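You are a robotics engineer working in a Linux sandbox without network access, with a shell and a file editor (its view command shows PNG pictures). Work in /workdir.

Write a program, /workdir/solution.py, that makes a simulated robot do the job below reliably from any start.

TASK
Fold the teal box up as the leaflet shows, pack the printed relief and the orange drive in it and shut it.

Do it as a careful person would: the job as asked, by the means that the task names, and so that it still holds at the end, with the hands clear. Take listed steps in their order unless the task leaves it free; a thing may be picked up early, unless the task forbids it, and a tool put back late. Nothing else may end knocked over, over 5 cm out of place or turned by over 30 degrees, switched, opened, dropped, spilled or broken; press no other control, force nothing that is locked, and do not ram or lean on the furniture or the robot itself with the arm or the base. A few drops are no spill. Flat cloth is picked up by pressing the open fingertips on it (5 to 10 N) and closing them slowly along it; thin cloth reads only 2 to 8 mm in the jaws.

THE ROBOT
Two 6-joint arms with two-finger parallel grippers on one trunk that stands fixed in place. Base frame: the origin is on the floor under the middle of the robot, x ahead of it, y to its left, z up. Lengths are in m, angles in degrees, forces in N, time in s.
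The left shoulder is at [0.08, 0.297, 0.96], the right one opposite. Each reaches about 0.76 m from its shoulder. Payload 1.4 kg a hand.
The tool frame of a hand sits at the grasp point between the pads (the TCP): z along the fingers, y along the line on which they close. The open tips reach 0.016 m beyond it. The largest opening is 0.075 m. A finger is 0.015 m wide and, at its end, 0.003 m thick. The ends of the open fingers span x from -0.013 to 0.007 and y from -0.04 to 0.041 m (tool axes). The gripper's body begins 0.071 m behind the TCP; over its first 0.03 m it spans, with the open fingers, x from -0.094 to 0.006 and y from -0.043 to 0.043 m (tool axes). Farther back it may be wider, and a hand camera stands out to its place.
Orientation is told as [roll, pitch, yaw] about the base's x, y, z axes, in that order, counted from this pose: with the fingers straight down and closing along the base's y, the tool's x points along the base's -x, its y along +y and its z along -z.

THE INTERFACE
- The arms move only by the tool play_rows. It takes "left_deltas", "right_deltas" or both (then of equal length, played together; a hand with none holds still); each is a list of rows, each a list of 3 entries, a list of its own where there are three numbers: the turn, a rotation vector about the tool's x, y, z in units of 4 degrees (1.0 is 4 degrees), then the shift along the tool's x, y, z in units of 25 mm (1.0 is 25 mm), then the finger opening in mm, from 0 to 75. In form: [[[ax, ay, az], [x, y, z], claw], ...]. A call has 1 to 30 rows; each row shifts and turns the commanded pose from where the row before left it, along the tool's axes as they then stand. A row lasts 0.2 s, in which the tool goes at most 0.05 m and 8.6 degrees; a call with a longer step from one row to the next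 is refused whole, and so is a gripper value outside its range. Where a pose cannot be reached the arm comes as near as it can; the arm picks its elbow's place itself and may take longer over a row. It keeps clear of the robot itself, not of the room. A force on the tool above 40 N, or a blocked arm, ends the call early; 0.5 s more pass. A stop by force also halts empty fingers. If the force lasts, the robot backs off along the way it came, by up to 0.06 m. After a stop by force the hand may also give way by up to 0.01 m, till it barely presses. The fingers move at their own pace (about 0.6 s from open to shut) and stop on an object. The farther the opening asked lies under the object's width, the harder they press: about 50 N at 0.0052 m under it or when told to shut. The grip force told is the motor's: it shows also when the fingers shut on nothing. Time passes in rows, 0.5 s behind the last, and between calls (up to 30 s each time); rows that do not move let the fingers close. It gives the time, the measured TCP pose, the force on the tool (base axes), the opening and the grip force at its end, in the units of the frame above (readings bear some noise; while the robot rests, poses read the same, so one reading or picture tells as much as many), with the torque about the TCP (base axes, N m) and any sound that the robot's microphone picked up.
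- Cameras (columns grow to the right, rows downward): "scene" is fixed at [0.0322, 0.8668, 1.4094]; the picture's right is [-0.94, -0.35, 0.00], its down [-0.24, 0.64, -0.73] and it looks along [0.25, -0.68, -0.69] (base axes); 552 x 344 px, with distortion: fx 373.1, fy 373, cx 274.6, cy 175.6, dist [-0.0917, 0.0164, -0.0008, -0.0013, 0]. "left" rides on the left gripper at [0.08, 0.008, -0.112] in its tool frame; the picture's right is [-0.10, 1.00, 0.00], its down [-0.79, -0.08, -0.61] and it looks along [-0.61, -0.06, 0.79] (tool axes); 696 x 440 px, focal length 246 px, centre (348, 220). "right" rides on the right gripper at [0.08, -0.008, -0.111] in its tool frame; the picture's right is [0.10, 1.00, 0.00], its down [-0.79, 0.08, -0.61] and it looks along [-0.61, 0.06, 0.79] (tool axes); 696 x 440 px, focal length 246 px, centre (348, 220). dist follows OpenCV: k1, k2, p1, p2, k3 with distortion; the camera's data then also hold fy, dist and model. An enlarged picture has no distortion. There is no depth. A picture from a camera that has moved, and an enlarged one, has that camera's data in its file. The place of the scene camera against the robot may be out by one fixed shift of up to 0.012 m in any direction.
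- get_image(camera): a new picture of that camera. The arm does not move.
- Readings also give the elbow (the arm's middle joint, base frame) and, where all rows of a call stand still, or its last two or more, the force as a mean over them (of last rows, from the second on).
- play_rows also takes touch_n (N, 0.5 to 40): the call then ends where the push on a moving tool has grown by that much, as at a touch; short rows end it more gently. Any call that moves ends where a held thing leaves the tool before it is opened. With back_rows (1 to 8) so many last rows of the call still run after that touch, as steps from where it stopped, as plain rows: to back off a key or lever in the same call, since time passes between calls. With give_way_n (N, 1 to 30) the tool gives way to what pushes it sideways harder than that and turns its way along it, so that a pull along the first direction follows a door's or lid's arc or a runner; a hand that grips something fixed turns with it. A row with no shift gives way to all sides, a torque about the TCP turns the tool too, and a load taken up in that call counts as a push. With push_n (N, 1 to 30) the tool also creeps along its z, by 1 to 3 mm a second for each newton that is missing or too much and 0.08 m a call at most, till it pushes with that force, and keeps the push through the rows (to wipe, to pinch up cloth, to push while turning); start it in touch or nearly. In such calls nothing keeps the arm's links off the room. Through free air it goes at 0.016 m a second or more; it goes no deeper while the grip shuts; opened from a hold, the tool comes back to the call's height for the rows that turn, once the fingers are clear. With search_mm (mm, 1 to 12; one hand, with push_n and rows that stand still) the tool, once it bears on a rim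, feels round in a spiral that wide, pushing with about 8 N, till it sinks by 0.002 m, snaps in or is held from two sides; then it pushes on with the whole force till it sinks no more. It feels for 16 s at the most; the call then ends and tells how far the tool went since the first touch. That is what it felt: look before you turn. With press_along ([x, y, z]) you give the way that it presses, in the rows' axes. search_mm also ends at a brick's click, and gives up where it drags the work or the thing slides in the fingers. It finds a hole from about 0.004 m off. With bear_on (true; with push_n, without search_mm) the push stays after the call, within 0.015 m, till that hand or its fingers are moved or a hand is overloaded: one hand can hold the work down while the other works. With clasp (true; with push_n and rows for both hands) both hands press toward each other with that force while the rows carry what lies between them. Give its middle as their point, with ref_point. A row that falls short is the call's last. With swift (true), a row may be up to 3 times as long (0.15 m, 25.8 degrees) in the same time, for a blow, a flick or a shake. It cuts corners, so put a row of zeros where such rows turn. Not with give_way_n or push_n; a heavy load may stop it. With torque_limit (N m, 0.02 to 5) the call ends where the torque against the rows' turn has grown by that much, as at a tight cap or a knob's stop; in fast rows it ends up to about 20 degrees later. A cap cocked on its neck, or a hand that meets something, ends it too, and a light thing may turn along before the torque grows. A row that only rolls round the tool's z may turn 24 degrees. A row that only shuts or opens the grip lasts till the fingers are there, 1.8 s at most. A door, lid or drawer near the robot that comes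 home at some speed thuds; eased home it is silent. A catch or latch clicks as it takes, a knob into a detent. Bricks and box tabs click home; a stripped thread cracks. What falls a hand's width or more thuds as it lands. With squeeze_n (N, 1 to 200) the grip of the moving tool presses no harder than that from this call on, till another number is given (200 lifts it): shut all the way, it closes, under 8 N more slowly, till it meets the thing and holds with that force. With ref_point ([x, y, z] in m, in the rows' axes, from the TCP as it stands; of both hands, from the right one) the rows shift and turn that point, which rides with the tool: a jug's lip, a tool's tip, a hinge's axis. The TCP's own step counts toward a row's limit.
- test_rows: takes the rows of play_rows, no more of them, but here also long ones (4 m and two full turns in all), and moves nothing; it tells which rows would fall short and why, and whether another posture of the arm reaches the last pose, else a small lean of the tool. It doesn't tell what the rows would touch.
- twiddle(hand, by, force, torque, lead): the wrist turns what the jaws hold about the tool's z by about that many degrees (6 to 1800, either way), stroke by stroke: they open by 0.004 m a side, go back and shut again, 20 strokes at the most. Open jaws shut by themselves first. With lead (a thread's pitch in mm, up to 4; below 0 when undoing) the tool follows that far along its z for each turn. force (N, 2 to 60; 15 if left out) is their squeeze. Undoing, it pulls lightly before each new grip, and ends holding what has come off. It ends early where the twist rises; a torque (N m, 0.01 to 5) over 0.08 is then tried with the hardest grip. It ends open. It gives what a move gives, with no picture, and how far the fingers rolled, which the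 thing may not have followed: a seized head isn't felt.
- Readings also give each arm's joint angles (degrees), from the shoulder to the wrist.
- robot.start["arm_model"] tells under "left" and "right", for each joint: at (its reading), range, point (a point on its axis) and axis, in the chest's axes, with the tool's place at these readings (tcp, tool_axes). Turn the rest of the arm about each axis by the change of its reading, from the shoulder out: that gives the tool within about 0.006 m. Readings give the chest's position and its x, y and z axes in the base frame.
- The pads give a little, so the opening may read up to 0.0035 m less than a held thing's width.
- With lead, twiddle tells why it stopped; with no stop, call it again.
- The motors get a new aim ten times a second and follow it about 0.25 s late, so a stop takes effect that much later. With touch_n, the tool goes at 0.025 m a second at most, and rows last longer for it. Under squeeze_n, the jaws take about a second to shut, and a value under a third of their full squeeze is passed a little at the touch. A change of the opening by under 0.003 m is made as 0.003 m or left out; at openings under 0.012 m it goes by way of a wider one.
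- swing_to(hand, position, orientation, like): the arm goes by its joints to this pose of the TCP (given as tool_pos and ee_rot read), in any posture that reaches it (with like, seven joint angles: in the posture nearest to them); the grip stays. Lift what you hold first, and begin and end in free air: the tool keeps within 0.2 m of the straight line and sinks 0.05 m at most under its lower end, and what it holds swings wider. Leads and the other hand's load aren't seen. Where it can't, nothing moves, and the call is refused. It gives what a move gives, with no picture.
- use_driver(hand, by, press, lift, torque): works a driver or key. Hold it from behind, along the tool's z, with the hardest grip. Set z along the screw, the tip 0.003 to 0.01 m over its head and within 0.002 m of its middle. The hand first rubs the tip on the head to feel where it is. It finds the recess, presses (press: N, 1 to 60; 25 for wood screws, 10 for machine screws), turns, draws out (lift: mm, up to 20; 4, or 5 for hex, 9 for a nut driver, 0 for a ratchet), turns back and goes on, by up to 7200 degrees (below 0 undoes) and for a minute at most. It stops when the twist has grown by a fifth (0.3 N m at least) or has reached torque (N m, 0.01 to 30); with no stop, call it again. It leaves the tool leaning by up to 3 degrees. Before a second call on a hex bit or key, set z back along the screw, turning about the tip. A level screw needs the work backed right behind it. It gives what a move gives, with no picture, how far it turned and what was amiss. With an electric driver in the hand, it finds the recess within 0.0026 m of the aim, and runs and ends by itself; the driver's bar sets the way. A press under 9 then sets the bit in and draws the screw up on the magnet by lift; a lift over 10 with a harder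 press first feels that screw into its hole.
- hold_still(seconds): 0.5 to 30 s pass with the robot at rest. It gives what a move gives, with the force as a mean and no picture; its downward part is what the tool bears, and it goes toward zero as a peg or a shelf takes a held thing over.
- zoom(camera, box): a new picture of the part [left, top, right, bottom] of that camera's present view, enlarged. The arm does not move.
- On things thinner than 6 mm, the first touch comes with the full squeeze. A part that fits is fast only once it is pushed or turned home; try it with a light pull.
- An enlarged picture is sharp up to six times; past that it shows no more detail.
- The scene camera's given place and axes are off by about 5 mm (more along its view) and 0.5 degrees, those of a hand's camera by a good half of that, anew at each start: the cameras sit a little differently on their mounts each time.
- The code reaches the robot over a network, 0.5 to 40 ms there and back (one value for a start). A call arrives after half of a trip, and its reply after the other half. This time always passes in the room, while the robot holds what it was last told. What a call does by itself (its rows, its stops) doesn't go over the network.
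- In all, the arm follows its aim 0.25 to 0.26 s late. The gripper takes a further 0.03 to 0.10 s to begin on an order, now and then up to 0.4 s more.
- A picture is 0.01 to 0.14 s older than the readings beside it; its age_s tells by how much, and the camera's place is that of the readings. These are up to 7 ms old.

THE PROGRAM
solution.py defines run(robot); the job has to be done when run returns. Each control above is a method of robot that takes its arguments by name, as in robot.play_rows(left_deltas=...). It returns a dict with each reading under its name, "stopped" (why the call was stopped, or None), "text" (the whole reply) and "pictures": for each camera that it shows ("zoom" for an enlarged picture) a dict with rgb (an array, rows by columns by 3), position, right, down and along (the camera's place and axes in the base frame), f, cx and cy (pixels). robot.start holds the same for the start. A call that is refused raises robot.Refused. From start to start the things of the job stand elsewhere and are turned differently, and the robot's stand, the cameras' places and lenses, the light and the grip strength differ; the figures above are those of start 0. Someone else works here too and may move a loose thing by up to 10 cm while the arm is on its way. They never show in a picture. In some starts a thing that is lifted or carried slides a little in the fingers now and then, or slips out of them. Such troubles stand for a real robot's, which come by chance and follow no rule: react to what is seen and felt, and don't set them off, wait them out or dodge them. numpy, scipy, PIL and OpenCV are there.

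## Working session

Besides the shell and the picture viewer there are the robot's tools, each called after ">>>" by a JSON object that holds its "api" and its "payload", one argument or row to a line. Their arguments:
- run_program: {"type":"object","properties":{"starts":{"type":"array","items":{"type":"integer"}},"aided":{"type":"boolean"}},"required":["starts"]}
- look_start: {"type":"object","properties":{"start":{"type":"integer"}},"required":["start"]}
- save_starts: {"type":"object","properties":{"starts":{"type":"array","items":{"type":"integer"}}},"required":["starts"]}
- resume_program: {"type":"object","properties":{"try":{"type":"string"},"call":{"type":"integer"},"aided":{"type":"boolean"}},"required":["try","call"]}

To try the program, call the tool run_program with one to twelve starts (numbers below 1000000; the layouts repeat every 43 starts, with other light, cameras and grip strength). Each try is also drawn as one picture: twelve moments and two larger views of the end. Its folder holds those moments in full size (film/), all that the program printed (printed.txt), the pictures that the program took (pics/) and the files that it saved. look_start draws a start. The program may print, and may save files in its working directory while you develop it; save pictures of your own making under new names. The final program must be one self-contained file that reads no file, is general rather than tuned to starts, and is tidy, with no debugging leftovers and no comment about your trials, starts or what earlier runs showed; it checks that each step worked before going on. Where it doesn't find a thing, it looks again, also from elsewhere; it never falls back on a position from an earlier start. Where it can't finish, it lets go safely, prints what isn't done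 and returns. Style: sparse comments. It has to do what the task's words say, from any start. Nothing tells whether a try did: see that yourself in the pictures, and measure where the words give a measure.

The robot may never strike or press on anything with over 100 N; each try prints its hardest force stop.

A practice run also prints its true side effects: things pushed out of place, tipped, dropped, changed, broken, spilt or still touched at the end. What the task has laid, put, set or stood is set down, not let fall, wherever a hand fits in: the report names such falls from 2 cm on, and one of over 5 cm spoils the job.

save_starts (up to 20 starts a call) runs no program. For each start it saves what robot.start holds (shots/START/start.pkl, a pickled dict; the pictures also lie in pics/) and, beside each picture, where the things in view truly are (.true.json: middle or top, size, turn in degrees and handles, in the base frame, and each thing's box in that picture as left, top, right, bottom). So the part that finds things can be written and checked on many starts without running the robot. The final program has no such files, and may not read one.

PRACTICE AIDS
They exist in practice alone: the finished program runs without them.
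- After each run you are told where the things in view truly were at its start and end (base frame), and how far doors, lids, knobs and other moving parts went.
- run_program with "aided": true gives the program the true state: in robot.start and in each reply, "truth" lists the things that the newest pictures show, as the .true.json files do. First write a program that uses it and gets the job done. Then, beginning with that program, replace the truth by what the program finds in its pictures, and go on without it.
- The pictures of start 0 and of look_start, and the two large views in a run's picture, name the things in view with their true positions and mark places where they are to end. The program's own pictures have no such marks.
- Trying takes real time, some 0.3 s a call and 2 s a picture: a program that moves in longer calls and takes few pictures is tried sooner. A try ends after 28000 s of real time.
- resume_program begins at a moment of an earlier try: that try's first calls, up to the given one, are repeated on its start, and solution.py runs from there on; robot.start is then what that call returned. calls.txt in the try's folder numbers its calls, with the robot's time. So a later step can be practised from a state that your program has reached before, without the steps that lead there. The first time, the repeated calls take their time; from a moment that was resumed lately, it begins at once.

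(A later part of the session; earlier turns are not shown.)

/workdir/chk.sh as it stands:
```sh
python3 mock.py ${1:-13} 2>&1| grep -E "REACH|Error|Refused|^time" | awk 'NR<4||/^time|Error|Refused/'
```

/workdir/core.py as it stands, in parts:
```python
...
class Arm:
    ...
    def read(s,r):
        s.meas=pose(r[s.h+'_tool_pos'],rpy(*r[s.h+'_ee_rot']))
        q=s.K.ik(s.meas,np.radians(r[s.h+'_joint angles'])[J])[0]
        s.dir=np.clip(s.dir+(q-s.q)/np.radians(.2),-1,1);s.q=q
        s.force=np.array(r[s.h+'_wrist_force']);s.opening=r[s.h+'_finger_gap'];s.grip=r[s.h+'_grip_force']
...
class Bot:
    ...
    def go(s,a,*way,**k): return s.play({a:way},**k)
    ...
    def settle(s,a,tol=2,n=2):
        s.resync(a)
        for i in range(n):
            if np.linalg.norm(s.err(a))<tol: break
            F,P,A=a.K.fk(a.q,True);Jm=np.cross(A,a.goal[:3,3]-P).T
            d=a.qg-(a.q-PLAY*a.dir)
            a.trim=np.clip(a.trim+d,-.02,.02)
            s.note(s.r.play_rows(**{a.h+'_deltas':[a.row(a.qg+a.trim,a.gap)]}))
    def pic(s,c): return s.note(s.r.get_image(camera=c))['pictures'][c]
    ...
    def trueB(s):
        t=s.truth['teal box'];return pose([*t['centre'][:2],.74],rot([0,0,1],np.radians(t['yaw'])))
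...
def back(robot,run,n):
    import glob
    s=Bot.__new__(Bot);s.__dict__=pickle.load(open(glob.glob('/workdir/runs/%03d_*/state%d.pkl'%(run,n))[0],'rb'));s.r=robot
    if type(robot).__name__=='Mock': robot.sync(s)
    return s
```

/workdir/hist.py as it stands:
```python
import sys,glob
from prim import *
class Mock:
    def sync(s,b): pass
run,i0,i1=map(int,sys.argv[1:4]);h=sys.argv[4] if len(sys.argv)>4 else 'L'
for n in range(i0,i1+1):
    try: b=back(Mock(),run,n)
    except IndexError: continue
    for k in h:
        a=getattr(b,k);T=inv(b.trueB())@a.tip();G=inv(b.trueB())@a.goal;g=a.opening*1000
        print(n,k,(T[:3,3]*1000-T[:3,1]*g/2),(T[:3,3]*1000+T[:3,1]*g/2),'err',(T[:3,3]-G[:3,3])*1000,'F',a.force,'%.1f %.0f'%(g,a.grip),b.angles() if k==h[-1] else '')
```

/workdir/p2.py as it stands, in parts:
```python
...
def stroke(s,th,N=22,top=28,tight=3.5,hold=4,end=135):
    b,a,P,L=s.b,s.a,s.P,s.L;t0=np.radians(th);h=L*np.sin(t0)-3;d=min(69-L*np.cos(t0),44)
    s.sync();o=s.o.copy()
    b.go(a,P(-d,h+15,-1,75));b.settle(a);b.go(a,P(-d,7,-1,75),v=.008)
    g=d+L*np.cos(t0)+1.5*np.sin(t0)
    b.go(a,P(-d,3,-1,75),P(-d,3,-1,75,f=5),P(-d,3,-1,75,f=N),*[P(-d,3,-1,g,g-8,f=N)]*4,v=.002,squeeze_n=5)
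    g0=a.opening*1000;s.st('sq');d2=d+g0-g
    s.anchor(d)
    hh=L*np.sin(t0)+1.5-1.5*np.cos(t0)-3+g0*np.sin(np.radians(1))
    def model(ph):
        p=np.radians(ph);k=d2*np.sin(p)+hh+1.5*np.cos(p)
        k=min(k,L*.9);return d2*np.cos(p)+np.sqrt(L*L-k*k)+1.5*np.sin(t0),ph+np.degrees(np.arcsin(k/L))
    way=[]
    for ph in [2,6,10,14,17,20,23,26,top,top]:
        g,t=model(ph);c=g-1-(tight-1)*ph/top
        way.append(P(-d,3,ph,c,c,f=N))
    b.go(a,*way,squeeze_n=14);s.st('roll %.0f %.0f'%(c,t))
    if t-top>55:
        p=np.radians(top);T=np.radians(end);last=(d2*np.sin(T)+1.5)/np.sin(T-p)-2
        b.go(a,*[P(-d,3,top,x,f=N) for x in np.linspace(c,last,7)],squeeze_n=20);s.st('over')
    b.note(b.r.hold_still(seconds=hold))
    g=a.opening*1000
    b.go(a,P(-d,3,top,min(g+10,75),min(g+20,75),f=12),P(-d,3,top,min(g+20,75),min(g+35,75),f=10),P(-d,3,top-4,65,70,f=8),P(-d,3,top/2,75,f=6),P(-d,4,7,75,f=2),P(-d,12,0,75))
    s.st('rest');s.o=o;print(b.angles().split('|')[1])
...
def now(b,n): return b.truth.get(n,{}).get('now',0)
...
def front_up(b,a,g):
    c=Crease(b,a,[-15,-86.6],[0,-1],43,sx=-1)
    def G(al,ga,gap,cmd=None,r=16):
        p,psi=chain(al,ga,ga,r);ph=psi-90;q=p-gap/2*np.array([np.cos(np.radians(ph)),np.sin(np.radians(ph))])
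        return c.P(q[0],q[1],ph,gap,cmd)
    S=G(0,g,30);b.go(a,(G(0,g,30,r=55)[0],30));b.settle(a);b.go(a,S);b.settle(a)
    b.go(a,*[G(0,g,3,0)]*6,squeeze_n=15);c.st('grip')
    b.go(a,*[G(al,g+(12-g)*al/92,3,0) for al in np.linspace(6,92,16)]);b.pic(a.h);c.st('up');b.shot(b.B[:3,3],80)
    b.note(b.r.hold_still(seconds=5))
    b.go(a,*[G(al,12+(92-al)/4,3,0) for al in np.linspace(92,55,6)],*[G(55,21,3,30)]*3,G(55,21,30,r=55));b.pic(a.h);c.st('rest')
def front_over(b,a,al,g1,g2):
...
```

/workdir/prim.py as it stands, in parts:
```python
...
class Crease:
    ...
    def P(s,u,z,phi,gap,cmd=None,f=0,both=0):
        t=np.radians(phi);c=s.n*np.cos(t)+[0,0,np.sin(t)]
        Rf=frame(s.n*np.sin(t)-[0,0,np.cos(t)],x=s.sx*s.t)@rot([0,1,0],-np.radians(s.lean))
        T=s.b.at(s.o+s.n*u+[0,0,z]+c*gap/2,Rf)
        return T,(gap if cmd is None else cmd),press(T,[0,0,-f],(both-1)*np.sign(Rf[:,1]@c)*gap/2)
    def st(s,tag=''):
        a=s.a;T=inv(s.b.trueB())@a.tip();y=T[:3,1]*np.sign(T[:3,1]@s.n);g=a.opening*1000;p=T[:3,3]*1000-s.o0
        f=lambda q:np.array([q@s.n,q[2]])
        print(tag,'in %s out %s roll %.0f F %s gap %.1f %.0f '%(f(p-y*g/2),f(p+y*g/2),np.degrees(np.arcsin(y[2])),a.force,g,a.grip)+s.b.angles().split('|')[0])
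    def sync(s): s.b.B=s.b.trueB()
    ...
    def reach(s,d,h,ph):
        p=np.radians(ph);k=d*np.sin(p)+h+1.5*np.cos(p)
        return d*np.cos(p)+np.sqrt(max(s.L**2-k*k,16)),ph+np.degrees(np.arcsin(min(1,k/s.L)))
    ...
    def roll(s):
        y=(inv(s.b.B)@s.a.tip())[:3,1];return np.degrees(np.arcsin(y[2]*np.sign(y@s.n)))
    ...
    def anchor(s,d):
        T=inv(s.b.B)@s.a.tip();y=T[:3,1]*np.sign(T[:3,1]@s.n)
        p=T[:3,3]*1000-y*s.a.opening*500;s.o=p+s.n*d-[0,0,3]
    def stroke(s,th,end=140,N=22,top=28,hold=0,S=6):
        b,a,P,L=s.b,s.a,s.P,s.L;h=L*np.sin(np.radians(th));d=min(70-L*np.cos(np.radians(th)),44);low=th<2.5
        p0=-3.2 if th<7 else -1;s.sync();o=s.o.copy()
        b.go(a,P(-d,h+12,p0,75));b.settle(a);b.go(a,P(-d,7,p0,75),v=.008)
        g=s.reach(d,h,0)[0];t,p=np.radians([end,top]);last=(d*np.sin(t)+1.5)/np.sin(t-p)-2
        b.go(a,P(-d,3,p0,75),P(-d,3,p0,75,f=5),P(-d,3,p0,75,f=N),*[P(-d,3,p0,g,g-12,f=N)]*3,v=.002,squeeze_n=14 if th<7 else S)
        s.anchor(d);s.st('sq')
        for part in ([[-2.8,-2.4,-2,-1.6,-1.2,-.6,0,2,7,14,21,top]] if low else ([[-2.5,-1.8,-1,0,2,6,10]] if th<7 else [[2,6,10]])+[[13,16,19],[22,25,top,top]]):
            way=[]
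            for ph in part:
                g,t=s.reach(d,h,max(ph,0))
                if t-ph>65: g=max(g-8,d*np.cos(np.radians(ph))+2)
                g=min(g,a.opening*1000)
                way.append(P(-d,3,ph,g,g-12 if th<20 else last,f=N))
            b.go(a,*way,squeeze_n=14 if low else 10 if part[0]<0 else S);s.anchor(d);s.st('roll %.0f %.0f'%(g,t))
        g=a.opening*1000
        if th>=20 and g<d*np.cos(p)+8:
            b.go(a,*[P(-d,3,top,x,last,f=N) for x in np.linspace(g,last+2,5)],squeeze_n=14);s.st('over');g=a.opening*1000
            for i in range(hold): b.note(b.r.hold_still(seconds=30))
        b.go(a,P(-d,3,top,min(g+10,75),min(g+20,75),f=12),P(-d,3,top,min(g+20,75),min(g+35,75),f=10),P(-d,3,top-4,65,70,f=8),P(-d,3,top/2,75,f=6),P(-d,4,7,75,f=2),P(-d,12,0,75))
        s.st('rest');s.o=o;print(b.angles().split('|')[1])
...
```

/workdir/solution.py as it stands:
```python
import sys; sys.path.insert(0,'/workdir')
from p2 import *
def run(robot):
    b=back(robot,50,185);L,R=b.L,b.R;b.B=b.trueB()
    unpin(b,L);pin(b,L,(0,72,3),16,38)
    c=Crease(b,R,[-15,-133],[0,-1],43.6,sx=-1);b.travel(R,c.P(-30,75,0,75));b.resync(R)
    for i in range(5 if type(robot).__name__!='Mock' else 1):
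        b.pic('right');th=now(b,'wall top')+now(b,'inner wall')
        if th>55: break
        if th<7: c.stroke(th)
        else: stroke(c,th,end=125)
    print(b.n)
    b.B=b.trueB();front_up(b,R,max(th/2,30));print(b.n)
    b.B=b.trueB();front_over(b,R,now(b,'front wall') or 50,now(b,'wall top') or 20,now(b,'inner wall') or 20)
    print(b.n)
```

```bash
cd /workdir && sed -i 's/g+(12-g)\*al\/92/g+(6-g)*al\/92/; s/12+(92-al)\/4/6+(92-al)\/3/; s/G(55,21,/G(55,18,/g' p2.py && sed -i 's/c.stroke(th)/c.stroke(th,top=22)/; s/stroke(c,th,end=125)/stroke(c,th,end=125,top=24)/' solution.py && sed -i 's/\[\[-2.8,-2.4,-2,-1.6,-1.2,-.6,0,2,7,14,21,top\]\]/[[-2.8,-2.4,-2,-1.6,-1.2,-.6,0,2,7,14,top]]/; s/\[22,25,top,top\]/[22,top,top]/' prim.py && sed -i 's/for ph in \[2,6,10,14,17,20,23,26,top,top\]/for ph in [*np.linspace(2,top,9),top]/' p2.py && sh chk.sh
```

```text
time 43.20000000000004 {}
```

>>> {"api": "resume_program", "payload": {
  "try": "runs/050_start13",
  "call": 185,
  "aided": true
}}

```text
start 13: the program ran to its end; ended at 407 s after 71 calls; force stops 0; side effects: scan box is still touched; picture: runs/051_start13/film.png
truly, at the start (base frame, m): teal box middle [0.419, 0.055, 0.741], turned -10.0 degrees; printed relief middle [0.403, -0.168, 0.752], turned 171.0 degrees; teal box inside top [0.419, 0.056, 0.743], turned -10.0 degrees; orange drive middle [0.538, -0.239, 0.749], turned 114.0 degrees; teal box left side middle [0.317, 0.073, 0.741], turned to 0.0 degrees (shut 90.0, open 0.0); teal box left back ear middle [0.337, 0.179, 0.741], turned to 0.0 degrees (shut 90.0, open 0.0); teal box left front ear middle [0.298, -0.035, 0.741], turned to -0.0 degrees (shut 90.0, open 0.0); teal box back wall middle [0.438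, 0.161, 0.741], turned to -0.0 degrees (shut 90.0, open 0.0); teal box front wall middle [0.399, -0.052, 0.741], turned to -0.0 degrees (shut 90.0, open 0.0); teal box wall top middle [0.395, -0.076, 0.741], turned to 0.0 degrees (shut 90.0, open 0.0); teal box inner wall middle [0.39, -0.1, 0.741], turned to 0.0 degrees (shut 90.0, open 0.0); teal box right side middle [0.52, 0.036, 0.741], turned to 0.0 degrees (shut 90.0, open 0.0); teal box left lid wing middle [0.365, 0.282, 0.741], turned to 0.0 degrees (shut 90.0, open 0.0); teal box right back ear middle [0.539, 0.142, 0.741], turned to 0.0 degrees (shut 90.0, open 0.0); teal box lid middle [0.457, 0.262, 0.741], turned to 0.0 degrees (shut 90.0, open 0.0); teal box right front ear middle [0.5, -0.072, 0.741], turned to -0.0 degrees (shut 90.0, open 0.0)
truly, at the end (base frame, m): teal box middle [0.389, 0.081, 0.741], turned -9.0 degrees; printed relief middle [0.403, -0.168, 0.752], turned 171.0 degrees; teal box inside top [0.389, 0.082, 0.743], turned -9.0 degrees; orange drive middle [0.538, -0.239, 0.749], turned 114.0 degrees; teal box back wall middle [0.406, 0.188, 0.742], turned to 0.3 degrees (shut 90.0, open 0.0); teal box left back ear middle [0.341, 0.178, 0.768], turned to 78.5 degrees (shut 90.0, open 0.0); teal box right back ear middle [0.463, 0.157, 0.766], turned to 79.9 degrees (shut 90.0, open 0.0); teal box left front ear middle [0.316, 0.006, 0.769], turned to 84.5 degrees (shut 90.0, open 0.0); teal box front wall middle [0.372, -0.026, 0.742], turned to -0.0 degrees (shut 90.0, open 0.0); teal box right front ear middle [0.433, -0.012, 0.767], turned to 86.3 degrees (shut 90.0, open 0.0); teal box wall top middle [0.368, -0.051, 0.742], turned to 0.7 degrees (shut 90.0, open 0.0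); teal box left side middle [0.304, 0.095, 0.763], turned to 76.9 degrees (shut 90.0, open 0.0); teal box right side middle [0.473, 0.067, 0.763], turned to 81.7 degrees (shut 90.0, open 0.0); teal box inner wall middle [0.364, -0.075, 0.742], turned to -0.3 degrees (shut 90.0, open 0.0); teal box lid middle [0.423, 0.289, 0.742], turned to -0.3 degrees (shut 90.0, open 0.0); teal box left lid wing middle [0.331, 0.307, 0.742], turned to 0.1 degrees (shut 90.0, open 0.0)
truly, parts that move: teal box left side turns from 90 (shut) to 0 (open) degrees: 0 at the start, 0 to 82.1 on the way, 76.9 at the end; teal box left back ear turns from 90 (shut) to 0 (open) degrees: 0 at the start, -0.8 to 138.6 on the way, 78.5 at the end; teal box left front ear turns from 90 (shut) to 0 (open) degrees: -0 at the start, -0.8 to 148.3 on the way, 84.5 at the end; teal box back wall turns from 90 (shut) to 0 (open) degrees: -0 at the start, -0.4 to 0.3 on the way, 0.3 at the end; teal box front wall turns from 90 (shut) to 0 (open) degrees: -0 at the start, -0.3 to 0.3 on the way, -0 at the end; teal box wall top turns from 90 (shut) to 0 (open) degrees: 0 at the start, 0 to 0.7 on the way, 0.7 at the end; teal box inner wall turns from 90 (shut) to 0 (open) degrees: 0 at the start, -0.5 to 0 on the way, -0.3 at the end; teal box right side turns from 90 (shut) to 0 (open) degrees: 0 at the start, 0 to 84.8 on the way, 81.7 at the end
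0 0 ls=77 lbe=79 lfe=85 wt=1 rs=82 rbe=80 rfe=86 
 box [0.388, 0.081, 0.741] -9.0 tilt 0
sq in [-14.5   2.8] out [46.9  2.8] roll -0 F [ 1.7  2.1 23.8] gap 61.4 9 ls=77 lbe=79 lfe=85 rs=82 rbe=80 rfe=86 
roll 61 37 in [-13.6   4.2] out [32.5 21.9] roll 21 F [-2.  -0.6 22.3] gap 49.4 0 ls=77 lbe=79 lfe=85 wt=1 rs=85 rbe=80 rfe=95 
rest in [-14.9  10.8] out [60.1 10.6] roll -0 F [ 1.6  0.4 -0.1] gap 75.0 0 ls=77 lbe=79 lfe=85 wt=1 rs=82 rbe=80 rfe=86 
 box [0.388, 0.081, 0.741] -9.0 tilt 0
resync [-0.4  0.7 -1.4  0.6 -0.2 -0.2]
sq in [-17.1   3.3] out [47.5  3.1] roll -0 F [ 0.9  1.9 24.4] gap 64.6 8 ls=77 lbe=79 lfe=85 rs=82 rbe=80 rfe=86 
roll 65 37 in [-12.5   4. ] out [36.6 23.8] roll 22 F [-1.1 -0.9 21.9] gap 53.0 0 ls=77 lbe=79 lfe=85 rs=84 rbe=80 rfe=93 
rest in [-11.9  10.4] out [63.1 10.5] roll 0 F [ 2.1  1.7 -0.5] gap 75.0 0 ls=77 lbe=79 lfe=85 wt=1 rs=82 rbe=80 rfe=86 
 box [0.389, 0.081, 0.741] -9.0 tilt 0
sq in [-13.1   2.9] out [46.9  2.8] roll -0 F [ 0.9  2.3 24.2] gap 60.0 7 ls=77 lbe=79 lfe=85 rs=82 rbe=80 rfe=86 
roll 60 37 in [-8.1  4.1] out [36.2 21.8] roll 22 F [-0.7 -1.9 21.5] gap 47.7 0 ls=77 lbe=78 lfe=85 wt=1 rs=83 rbe=80 rfe=89 
rest in [-7.6 10.6] out [67.3 11. ] roll 0 F [0.2 0.  0.8] gap 75.0 0 ls=77 lbe=78 lfe=85 wt=1 rs=82 rbe=80 rfe=86 
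 box [0.389, 0.081, 0.741] -9.0 tilt 0
229
grip in [55.4 16.6] out [55.7 16.4] roll -30 F [-0.2 -0.3  0.5] gap 0.4 0 ls=77 lbe=78 lfe=85 wt=1 rs=82 rbe=80 rfe=86 
up in [-4.7 65. ] out [-4.3 65.1] roll 14 F [-2.1 -3.6  0. ] gap 0.4 0 ls=77 lbe=78 lfe=85 wt=1 rs=82 rbe=80 rfe=86 
rest in [11.6 96. ] out [42.  96.6] roll 1 F [ 0.8  0.2 -0.9] gap 30.4 0 ls=77 lbe=78 lfe=84 wt=1 rs=82 rbe=80 rfe=86 
239
push in [-22.9  60.6] out [13.7 43.3] roll -25 F [-0.4 -1.3  0.6] gap 40.5 0 ls=77 lbe=78 lfe=84 wt=1 rs=82 rbe=80 rfe=86 
52 in [-27.   42.3] out [ 1.7 27.1] roll -28 F [-0.9 -1.4 -0.1] gap 32.5 0 ls=77 lbe=78 lfe=84 wt=1 rs=82 rbe=80 rfe=86 
75 in [-20.7  22.9] out [ 1.4 19. ] roll -10 F [-1.8 -1.2  0.5] gap 22.4 0 ls=77 lbe=78 lfe=84 wt=1 rs=82 rbe=80 rfe=86 
90 in [-8.9 17.8] out [-0.2 17.7] roll -0 F [-0.8 -2.  -0.7] gap 8.7 0 ls=77 lbe=78 lfe=84 wt=1 rs=82 rbe=80 rfe=86 
clamp in [-7.6 18.6] out [-2.1 18.6] roll -0 F [0.2 0.1 0.7] gap 5.5 0 ls=77 lbe=78 lfe=84 wt=1 rs=82 rbe=80 rfe=86 
rest in [-16.8  78.4] out [12.8 78.4] roll -0 F [ 0.4 -0.3 -1.5] gap 29.6 0 ls=77 lbe=78 lfe=84 wt=1 rs=82 rbe=80 rfe=86 
ls=77 lbe=78 lfe=84 wt=1 rs=82 rbe=80 rfe=86 | box [0.389, 0.081, 0.741] -9.0 tilt 0
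256
```

```bash
cd /workdir && head -16 runs/051_start13/printed.txt | cut -c1-110; python3 hist.py 51 193 202 R | cut -c1-100; ls runs/051_start13/pics | head -20
```

```text
sq in [-16.9   3.9] out [47.5  3.7] roll -0 F [-0.4  0.9 24.1] gap 64.4 9 ls=77 lbe=79 lfe=85 rs=74 rbe=80 rfe
roll 64 37 in [-14.1   4.3] out [33.3 22.9] roll 21 F [-2.7 -1.6 22.2] gap 50.9 0 ls=77 lbe=79 lfe=85 rs=79 rb
rest in [-14.8  13.4] out [59.9 13.1] roll -0 F [ 1.9  1.1 -1. ] gap 74.7 0 ls=77 lbe=79 lfe=85 rs=81 rbe=80 r
 box [0.388, 0.081, 0.741] -9.0 tilt 0
sq in [-14.9   3.6] out [45.5  3.5] roll -0 F [ 0.1  0.4 24.2] gap 60.4 9 ls=77 lbe=79 lfe=85 rs=81 rbe=80 rfe
roll 60 37 in [-10.8   4.3] out [34.7 23.1] roll 22 F [-1.9 -1.4 21.2] gap 49.2 0 ls=77 lbe=79 lfe=85 rs=85 rb
rest in [-12.4  13. ] out [62.6 12.4] roll -0 F [ 0.8  1.6 -0.9] gap 75.0 0 ls=77 lbe=79 lfe=85 wt=1 rs=82 rbe
 box [0.388, 0.081, 0.741] -9.0 tilt 0
sq in [-14.5   2.8] out [46.9  2.8] roll -0 F [ 1.7  2.1 23.8] gap 61.4 9 ls=77 lbe=79 lfe=85 rs=82 rbe=80 rfe
roll 61 37 in [-13.6   4.2] out [32.5 21.9] roll 21 F [-2.  -0.6 22.3] gap 49.4 0 ls=77 lbe=79 lfe=85 wt=1 rs=
rest in [-14.9  10.8] out [60.1 10.6] roll -0 F [ 1.6  0.4 -0.1] gap 75.0 0 ls=77 lbe=79 lfe=85 wt=1 rs=82 rbe
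 box [0.388, 0.081, 0.741] -9.0 tilt 0
resync [-0.4  0.7 -1.4  0.6 -0.2 -0.2]
sq in [-17.1   3.3] out [47.5  3.1] roll -0 F [ 0.9  1.9 24.4] gap 64.6 8 ls=77 lbe=79 lfe=85 rs=82 rbe=80 rfe
roll 65 37 in [-12.5   4. ] out [36.6 23.8] roll 22 F [-1.1 -0.9 21.9] gap 53.0 0 ls=77 lbe=79 lfe=85 rs=84 rb
rest in [-11.9  10.4] out [63.1 10.5] roll 0 F [ 2.1  1.7 -0.5] gap 75.0 0 ls=77 lbe=79 lfe=85 wt=1 rs=82 rbe=
193 R [ -12.6 -182.2    7.8] [ -12.4 -107.4   12.2] err [ 2.5 -0.8  0. ] F [-0.7 -0.8 -0.8] 75.0 0 l
194 R [ -13.  -182.2    8. ] [ -12.9 -107.3   12.4] err [ 2.  -0.7  0.2] F [0.9 0.6 0.2] 75.0 0 ls=7
195 R [ -14.6 -182.2    7.5] [ -14.6 -107.3   11.6] err [ 0.4 -0.7 -0.4] F [-0.6 -0.1  0.7] 75.0 0 l
196 R [ -13.5 -181.9    3.2] [ -13.5 -107.     7.5] err [ 1.5 -0.4  0.5] F [ 0.  -0.1  1.1] 75.0 0 l
197 R [ -10.5 -180.5    3.7] [ -10.6 -116.1    3.9] err [ 4.5 -6.8  2.7] F [-0.4  0.9 24.1] 64.4 9 l
198 R [ -10.9 -166.3   22.9] [ -10.9 -118.9    4.3] err [-0.3  3.3 -2.3] F [-2.7 -1.6 22.2] 50.9 0 l
199 R [  -5.6 -192.9   13.1] [  -5.7 -118.2   13.4] err [ 5.2  0.9 -0.1] F [ 1.9  1.1 -1. ] 74.7 0 l
200 R [  -5.6 -192.9   13.1] [  -5.7 -118.2   13.4] err [ 5.2  0.9 -0.1] F [ 1.9  1.1 -1. ] 74.7 0 l
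201 R [  -9.2 -179.2    7.2] [  -9.1 -104.7   12. ] err [ 5.8  2.1 -0.5] F [ 0. -1.  1.] 74.7 0 ls=7
202 R [ -15.  -179.6    7.8] [ -15.1 -105.1   12.5] err [-0.   1.7  0. ] F [ 0.3  0.3 -1.1] 74.7 0 l
230_zoom.json
230_zoom.png
238_right.json
238_right.png
246_right.json
246_right.png
254_right.json
254_right.png
262_right.json
262_right.png
270_right.json
270_right.png
284_right.json
284_right.png
285_zoom.json
285_zoom.png
288_right.json
288_right.png
295_right.json
295_right.png
```

```bash
cd /workdir && python3 - <<'E'
s=open('prim.py').read()
s=s.replace("t=np.radians(phi);c=s.n","t=np.radians(phi+getattr(s,'dr',0));c=s.n")
open('prim.py','w').write(s)
E
cat >> p2.py <<'E'
def flat(s,N=22,top=24):
    b,a,P,L=s.b,s.a,s.P,s.L;d=min(68-L,40);s.sync();o=s.o.copy();p0=-2.4
    b.go(a,P(-d,14,p0,75));b.settle(a);b.go(a,P(-d,7,p0,75),v=.008)
    b.go(a,P(-d,3,p0,75),P(-d,3,p0,75,f=N,both=1),P(-d,3,p0,75,f=N,both=1),v=.002)
    for i in range(3):
        e=s.roll()-p0-getattr(s,'dr',0);s.dr=getattr(s,'dr',0)+e;s.anchor(d)
        if abs(e)<.7 or type(b.r).__name__=='Mock': break
        b.go(a,*[P(-d,3,p0,75,f=N,both=1)]*2)
    g=d+L
    b.go(a,P(-d,3,p0-.4,75,f=N),*[P(-d,3,p0+x,g,g-12,f=N) for x in (-.4,-.4,-.2,0,.2,.4,.7,1)],squeeze_n=14);s.st('sq %.1f'%s.dr)
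    way=[]
    for ph in (-.5,2,6,10,14,18,top):
        g=min(s.reach(d,0,max(ph,0))[0],a.opening*1000);way.append(P(-d,3,ph,g,g-5,f=N))
    b.go(a,*way);s.st('roll')
    b.go(a,P(-d,3,top,65,70,f=10),P(-d,3,top/2,75,f=6),P(-d,4,7,75,f=2),P(-d,12,0,75));s.st('rest');s.o=o
E
cat > solution.py <<'E'
import sys; sys.path.insert(0,'/workdir')
from p2 import *
def run(robot):
    b=back(robot,51,192);L,R=b.L,b.R;b.B=b.trueB()
    c=Crease(b,R,[-15,-133],[0,-1],43.6,sx=-1)
    for i in range(5 if type(robot).__name__!='Mock' else 1):
        b.pic('right');th=now(b,'wall top')+now(b,'inner wall')
        if th>55: break
        if th<5: flat(c,top=22)
        else: stroke(c,th,end=125,top=24)
    print(b.n)
    if th<55: return
    b.B=b.trueB();front_up(b,R,max(th/2,30));print(b.n)
    b.B=b.trueB();front_over(b,R,now(b,'front wall') or 50,now(b,'wall top') or 20,now(b,'inner wall') or 20)
    print(b.n)
E
sed -i "s/+s.b.angles().split('|')\[0\])/+' '.join(w for w in s.b.angles().split('|')[0].split() if w.split('=')[0] in getattr(s,'show','fw wt iw bw lid llw rlw lf ls rs').split()))/" prim.py; sh chk.sh; python3 hist.py 51 190 192 R | cut -c1-80; sed -n 190,193p runs/051_start13/calls.txt
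```

```text
time 11.099999999999996 {}
190 R [ -58.8 -105.8   80.2] [ -58.8 -105.8   80.2] err [ 1.1  0.1 -0.9] F [ 0.4
191 R [ -12.5 -176.8   75.1] [ -12.7 -101.8   75.5] err [4.6 0.6 0.3] F [-0.2  0
192 R [ -12.5 -176.8   75.1] [ -12.7 -101.8   75.5] err [4.6 0.6 0.3] F [-0.2  0
190 319.7 s play_rows
191 322.3 s play_rows
192 322.3 s get_image
193 323.4 s play_rows
```

>>> {"api": "resume_program", "payload": {
  "try": "runs/051_start13",
  "call": 192,
  "aided": true
}}

```text
start 13: the program ran to its end; ended at 379 s after 44 calls; force stops 0; side effects: scan box is still touched; picture: runs/052_start13/film.png
truly, at the start (base frame, m): teal box middle [0.419, 0.055, 0.741], turned -10.0 degrees; printed relief middle [0.403, -0.168, 0.752], turned 171.0 degrees; teal box inside top [0.419, 0.056, 0.743], turned -10.0 degrees; orange drive middle [0.538, -0.239, 0.749], turned 114.0 degrees; teal box left side middle [0.317, 0.073, 0.741], turned to 0.0 degrees (shut 90.0, open 0.0); teal box left back ear middle [0.337, 0.179, 0.741], turned to 0.0 degrees (shut 90.0, open 0.0); teal box left front ear middle [0.298, -0.035, 0.741], turned to -0.0 degrees (shut 90.0, open 0.0); teal box back wall middle [0.438, 0.161, 0.741], turned to -0.0 degrees (shut 90.0, open 0.0); teal box front wall middle [0.399, -0.052, 0.741], turned to -0.0 degrees (shut 90.0, open 0.0); teal box wall top middle [0.395, -0.076, 0.741], turned to 0.0 degrees (shut 90.0, open 0.0); teal box inner wall middle [0.39, -0.1, 0.741], turned to 0.0 degrees (shut 90.0, open 0.0); teal box right side middle [0.52, 0.036, 0.741], turned to 0.0 degrees (shut 90.0, open 0.0); teal box left lid wing middle [0.365, 0.282, 0.741], turned to 0.0 degrees (shut 90.0,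 open 0.0); teal box right back ear middle [0.539, 0.142, 0.741], turned to 0.0 degrees (shut 90.0, open 0.0); teal box lid middle [0.457, 0.262, 0.741], turned to 0.0 degrees (shut 90.0, open 0.0); teal box right front ear middle [0.5, -0.072, 0.741], turned to -0.0 degrees (shut 90.0, open 0.0)
truly, at the end (base frame, m): teal box middle [0.389, 0.081, 0.741], turned -9.0 degrees; printed relief middle [0.403, -0.168, 0.752], turned 171.0 degrees; teal box inside top [0.389, 0.083, 0.743], turned -9.0 degrees; orange drive middle [0.538, -0.239, 0.749], turned 114.0 degrees; teal box wall top middle [0.368, -0.051, 0.742], turned to 0.2 degrees (shut 90.0, open 0.0); teal box back wall middle [0.406, 0.188, 0.741], turned to 0.3 degrees (shut 90.0, open 0.0); teal box inner wall middle [0.364, -0.075, 0.742], turned to -0.2 degrees (shut 90.0, open 0.0); teal box front wall middle [0.372, -0.026, 0.742], turned to -0.1 degrees (shut 90.0, open 0.0); teal box left back ear middle [0.341, 0.178, 0.768], turned to 78.5 degrees (shut 90.0, open 0.0); teal box left front ear middle [0.316, 0.006, 0.769], turned to 84.6 degrees (shut 90.0, open 0.0); teal box right back ear middle [0.463, 0.158, 0.766], turned to 79.9 degrees (shut 90.0, open 0.0); teal box right front ear middle [0.432, -0.012, 0.767], turned to 86.3 degrees (shut 90.0, open 0.0); teal box left side middle [0.303, 0.095, 0.763], turned to 76.9 degrees (shut 90.0, open 0.0); teal box right side middle [0.472, 0.067, 0.763], turned to 81.7 degrees (shut 90.0, open 0.0); teal box lid middle [0.422, 0.289, 0.742], turned to -0.3 degrees (shut 90.0, open 0.0); teal box left lid wing middle [0.33, 0.307, 0.742], turned to 0.1 degrees (shut 90.0, open 0.0)
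truly, parts that move: teal box left side turns from 90 (shut) to 0 (open) degrees: 0 at the start, 0 to 76.9 on the way, 76.9 at the end; teal box left back ear turns from 90 (shut) to 0 (open) degrees: 0 at the start, 0 to 78.6 on the way, 78.5 at the end; teal box left front ear turns from 90 (shut) to 0 (open) degrees: -0 at the start, -0 to 84.6 on the way, 84.6 at the end; teal box back wall turns from 90 (shut) to 0 (open) degrees: -0 at the start, -0 to 0.3 on the way, 0.3 at the end; teal box front wall turns from 90 (shut) to 0 (open) degrees: -0 at the start, -0.3 to -0 on the way, -0.1 at the end; teal box wall top turns from 90 (shut) to 0 (open) degrees: 0 at the start, 0 to 0.4 on the way, 0.2 at the end; teal box inner wall turns from 90 (shut) to 0 (open) degrees: 0 at the start, -0.3 to 0 on the way, -0.2 at the end; teal box right side turns from 90 (shut) to 0 (open) degrees: 0 at the start, 0 to 87.8 on the way, 81.7 at the end
sq 0.5 in [-15.    3.2] out [42.6  3.2] roll -0 F [-0.6  1.2 20.9] gap 57.6 5 ls=77 rs=74
roll in [-16.5   4.2] out [32.7 26. ] roll 24 F [-2.8 -2.8 21.3] gap 53.8 0 ls=77 rs=81
rest in [-23.5  13.1] out [51.5 13.6] roll 0 F [ 0.2  1.5 -0.4] gap 75.0 0 ls=77 rs=82
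sq 0.7 in [-18.4   3.4] out [38.9  3.4] roll 0 F [-2.1  2.8 20.7] gap 57.4 2 ls=77 rs=82
roll in [-19.    4.5] out [30.1 25.6] roll 23 F [-5.1 -1.6 20. ] gap 53.4 0 ls=77 rs=87
rest in [-24.   12.7] out [48.8 13.7] roll 1 F [ 1.5 -1.   0.6] gap 72.8 0 ls=77 rs=82
sq 2.4 in [-20.8   3.5] out [36.   3.9] roll 0 F [-0.8  0.3 21.4] gap 56.8 1 ls=77 rs=82
roll in [-22.2   4.5] out [25.4 25.9] roll 24 F [-2.3 -0.2 22.2] gap 52.1 0 ls=77 rs=88
rest in [-22.9  10.5] out [52.  13.5] roll 2 F [ 2.8  0.  -0.7] gap 74.9 0 ls=77 rs=82
resync [-0.5  0.9 -1.5  0.7 -0.1 -0.7]
sq 2.2 in [-23.5   3.8] out [33.5  3.9] roll 0 F [ 0.   1.7 21.5] gap 57.0 1 ls=77 rs=82
roll in [-23.6   4.6] out [22.9 25.7] roll 24 F [-3.9 -1.3 22.3] gap 51.1 0 ls=77 rs=88
rest in [-24.4  12.1] out [50.5 15. ] roll 2 F [ 1.4  0.8 -0.8] gap 74.9 0 ls=77 rs=82
sq 2.3 in [-22.4   3.5] out [35.   3.5] roll -0 F [-0.4  2.  20.7] gap 57.4 2 ls=77 rs=82
roll in [-23.1   4.6] out [23.9 26.2] roll 25 F [-3.1 -2.2 21.1] gap 51.7 0 ls=77 rs=85
rest in [-24.6  10.8] out [50.4 13.9] roll 2 F [0.9 1.4 0.6] gap 75.0 0 ls=77 rs=82
236
```

```bash
cd /workdir && ls
```

```text
__pycache__
cal1.pkl
cal1.py
cal2.py
cal3.py
chk.sh
core.py
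dev0.py
flatfit.py
geo0.py
hist.py
kin.py
maps.py
maps2.py
mock.py
mont.py
p2.py
pics
prim.py
rect0.py
runs
shots
solution.py
st
start0
t1.py
tab.py
v
```

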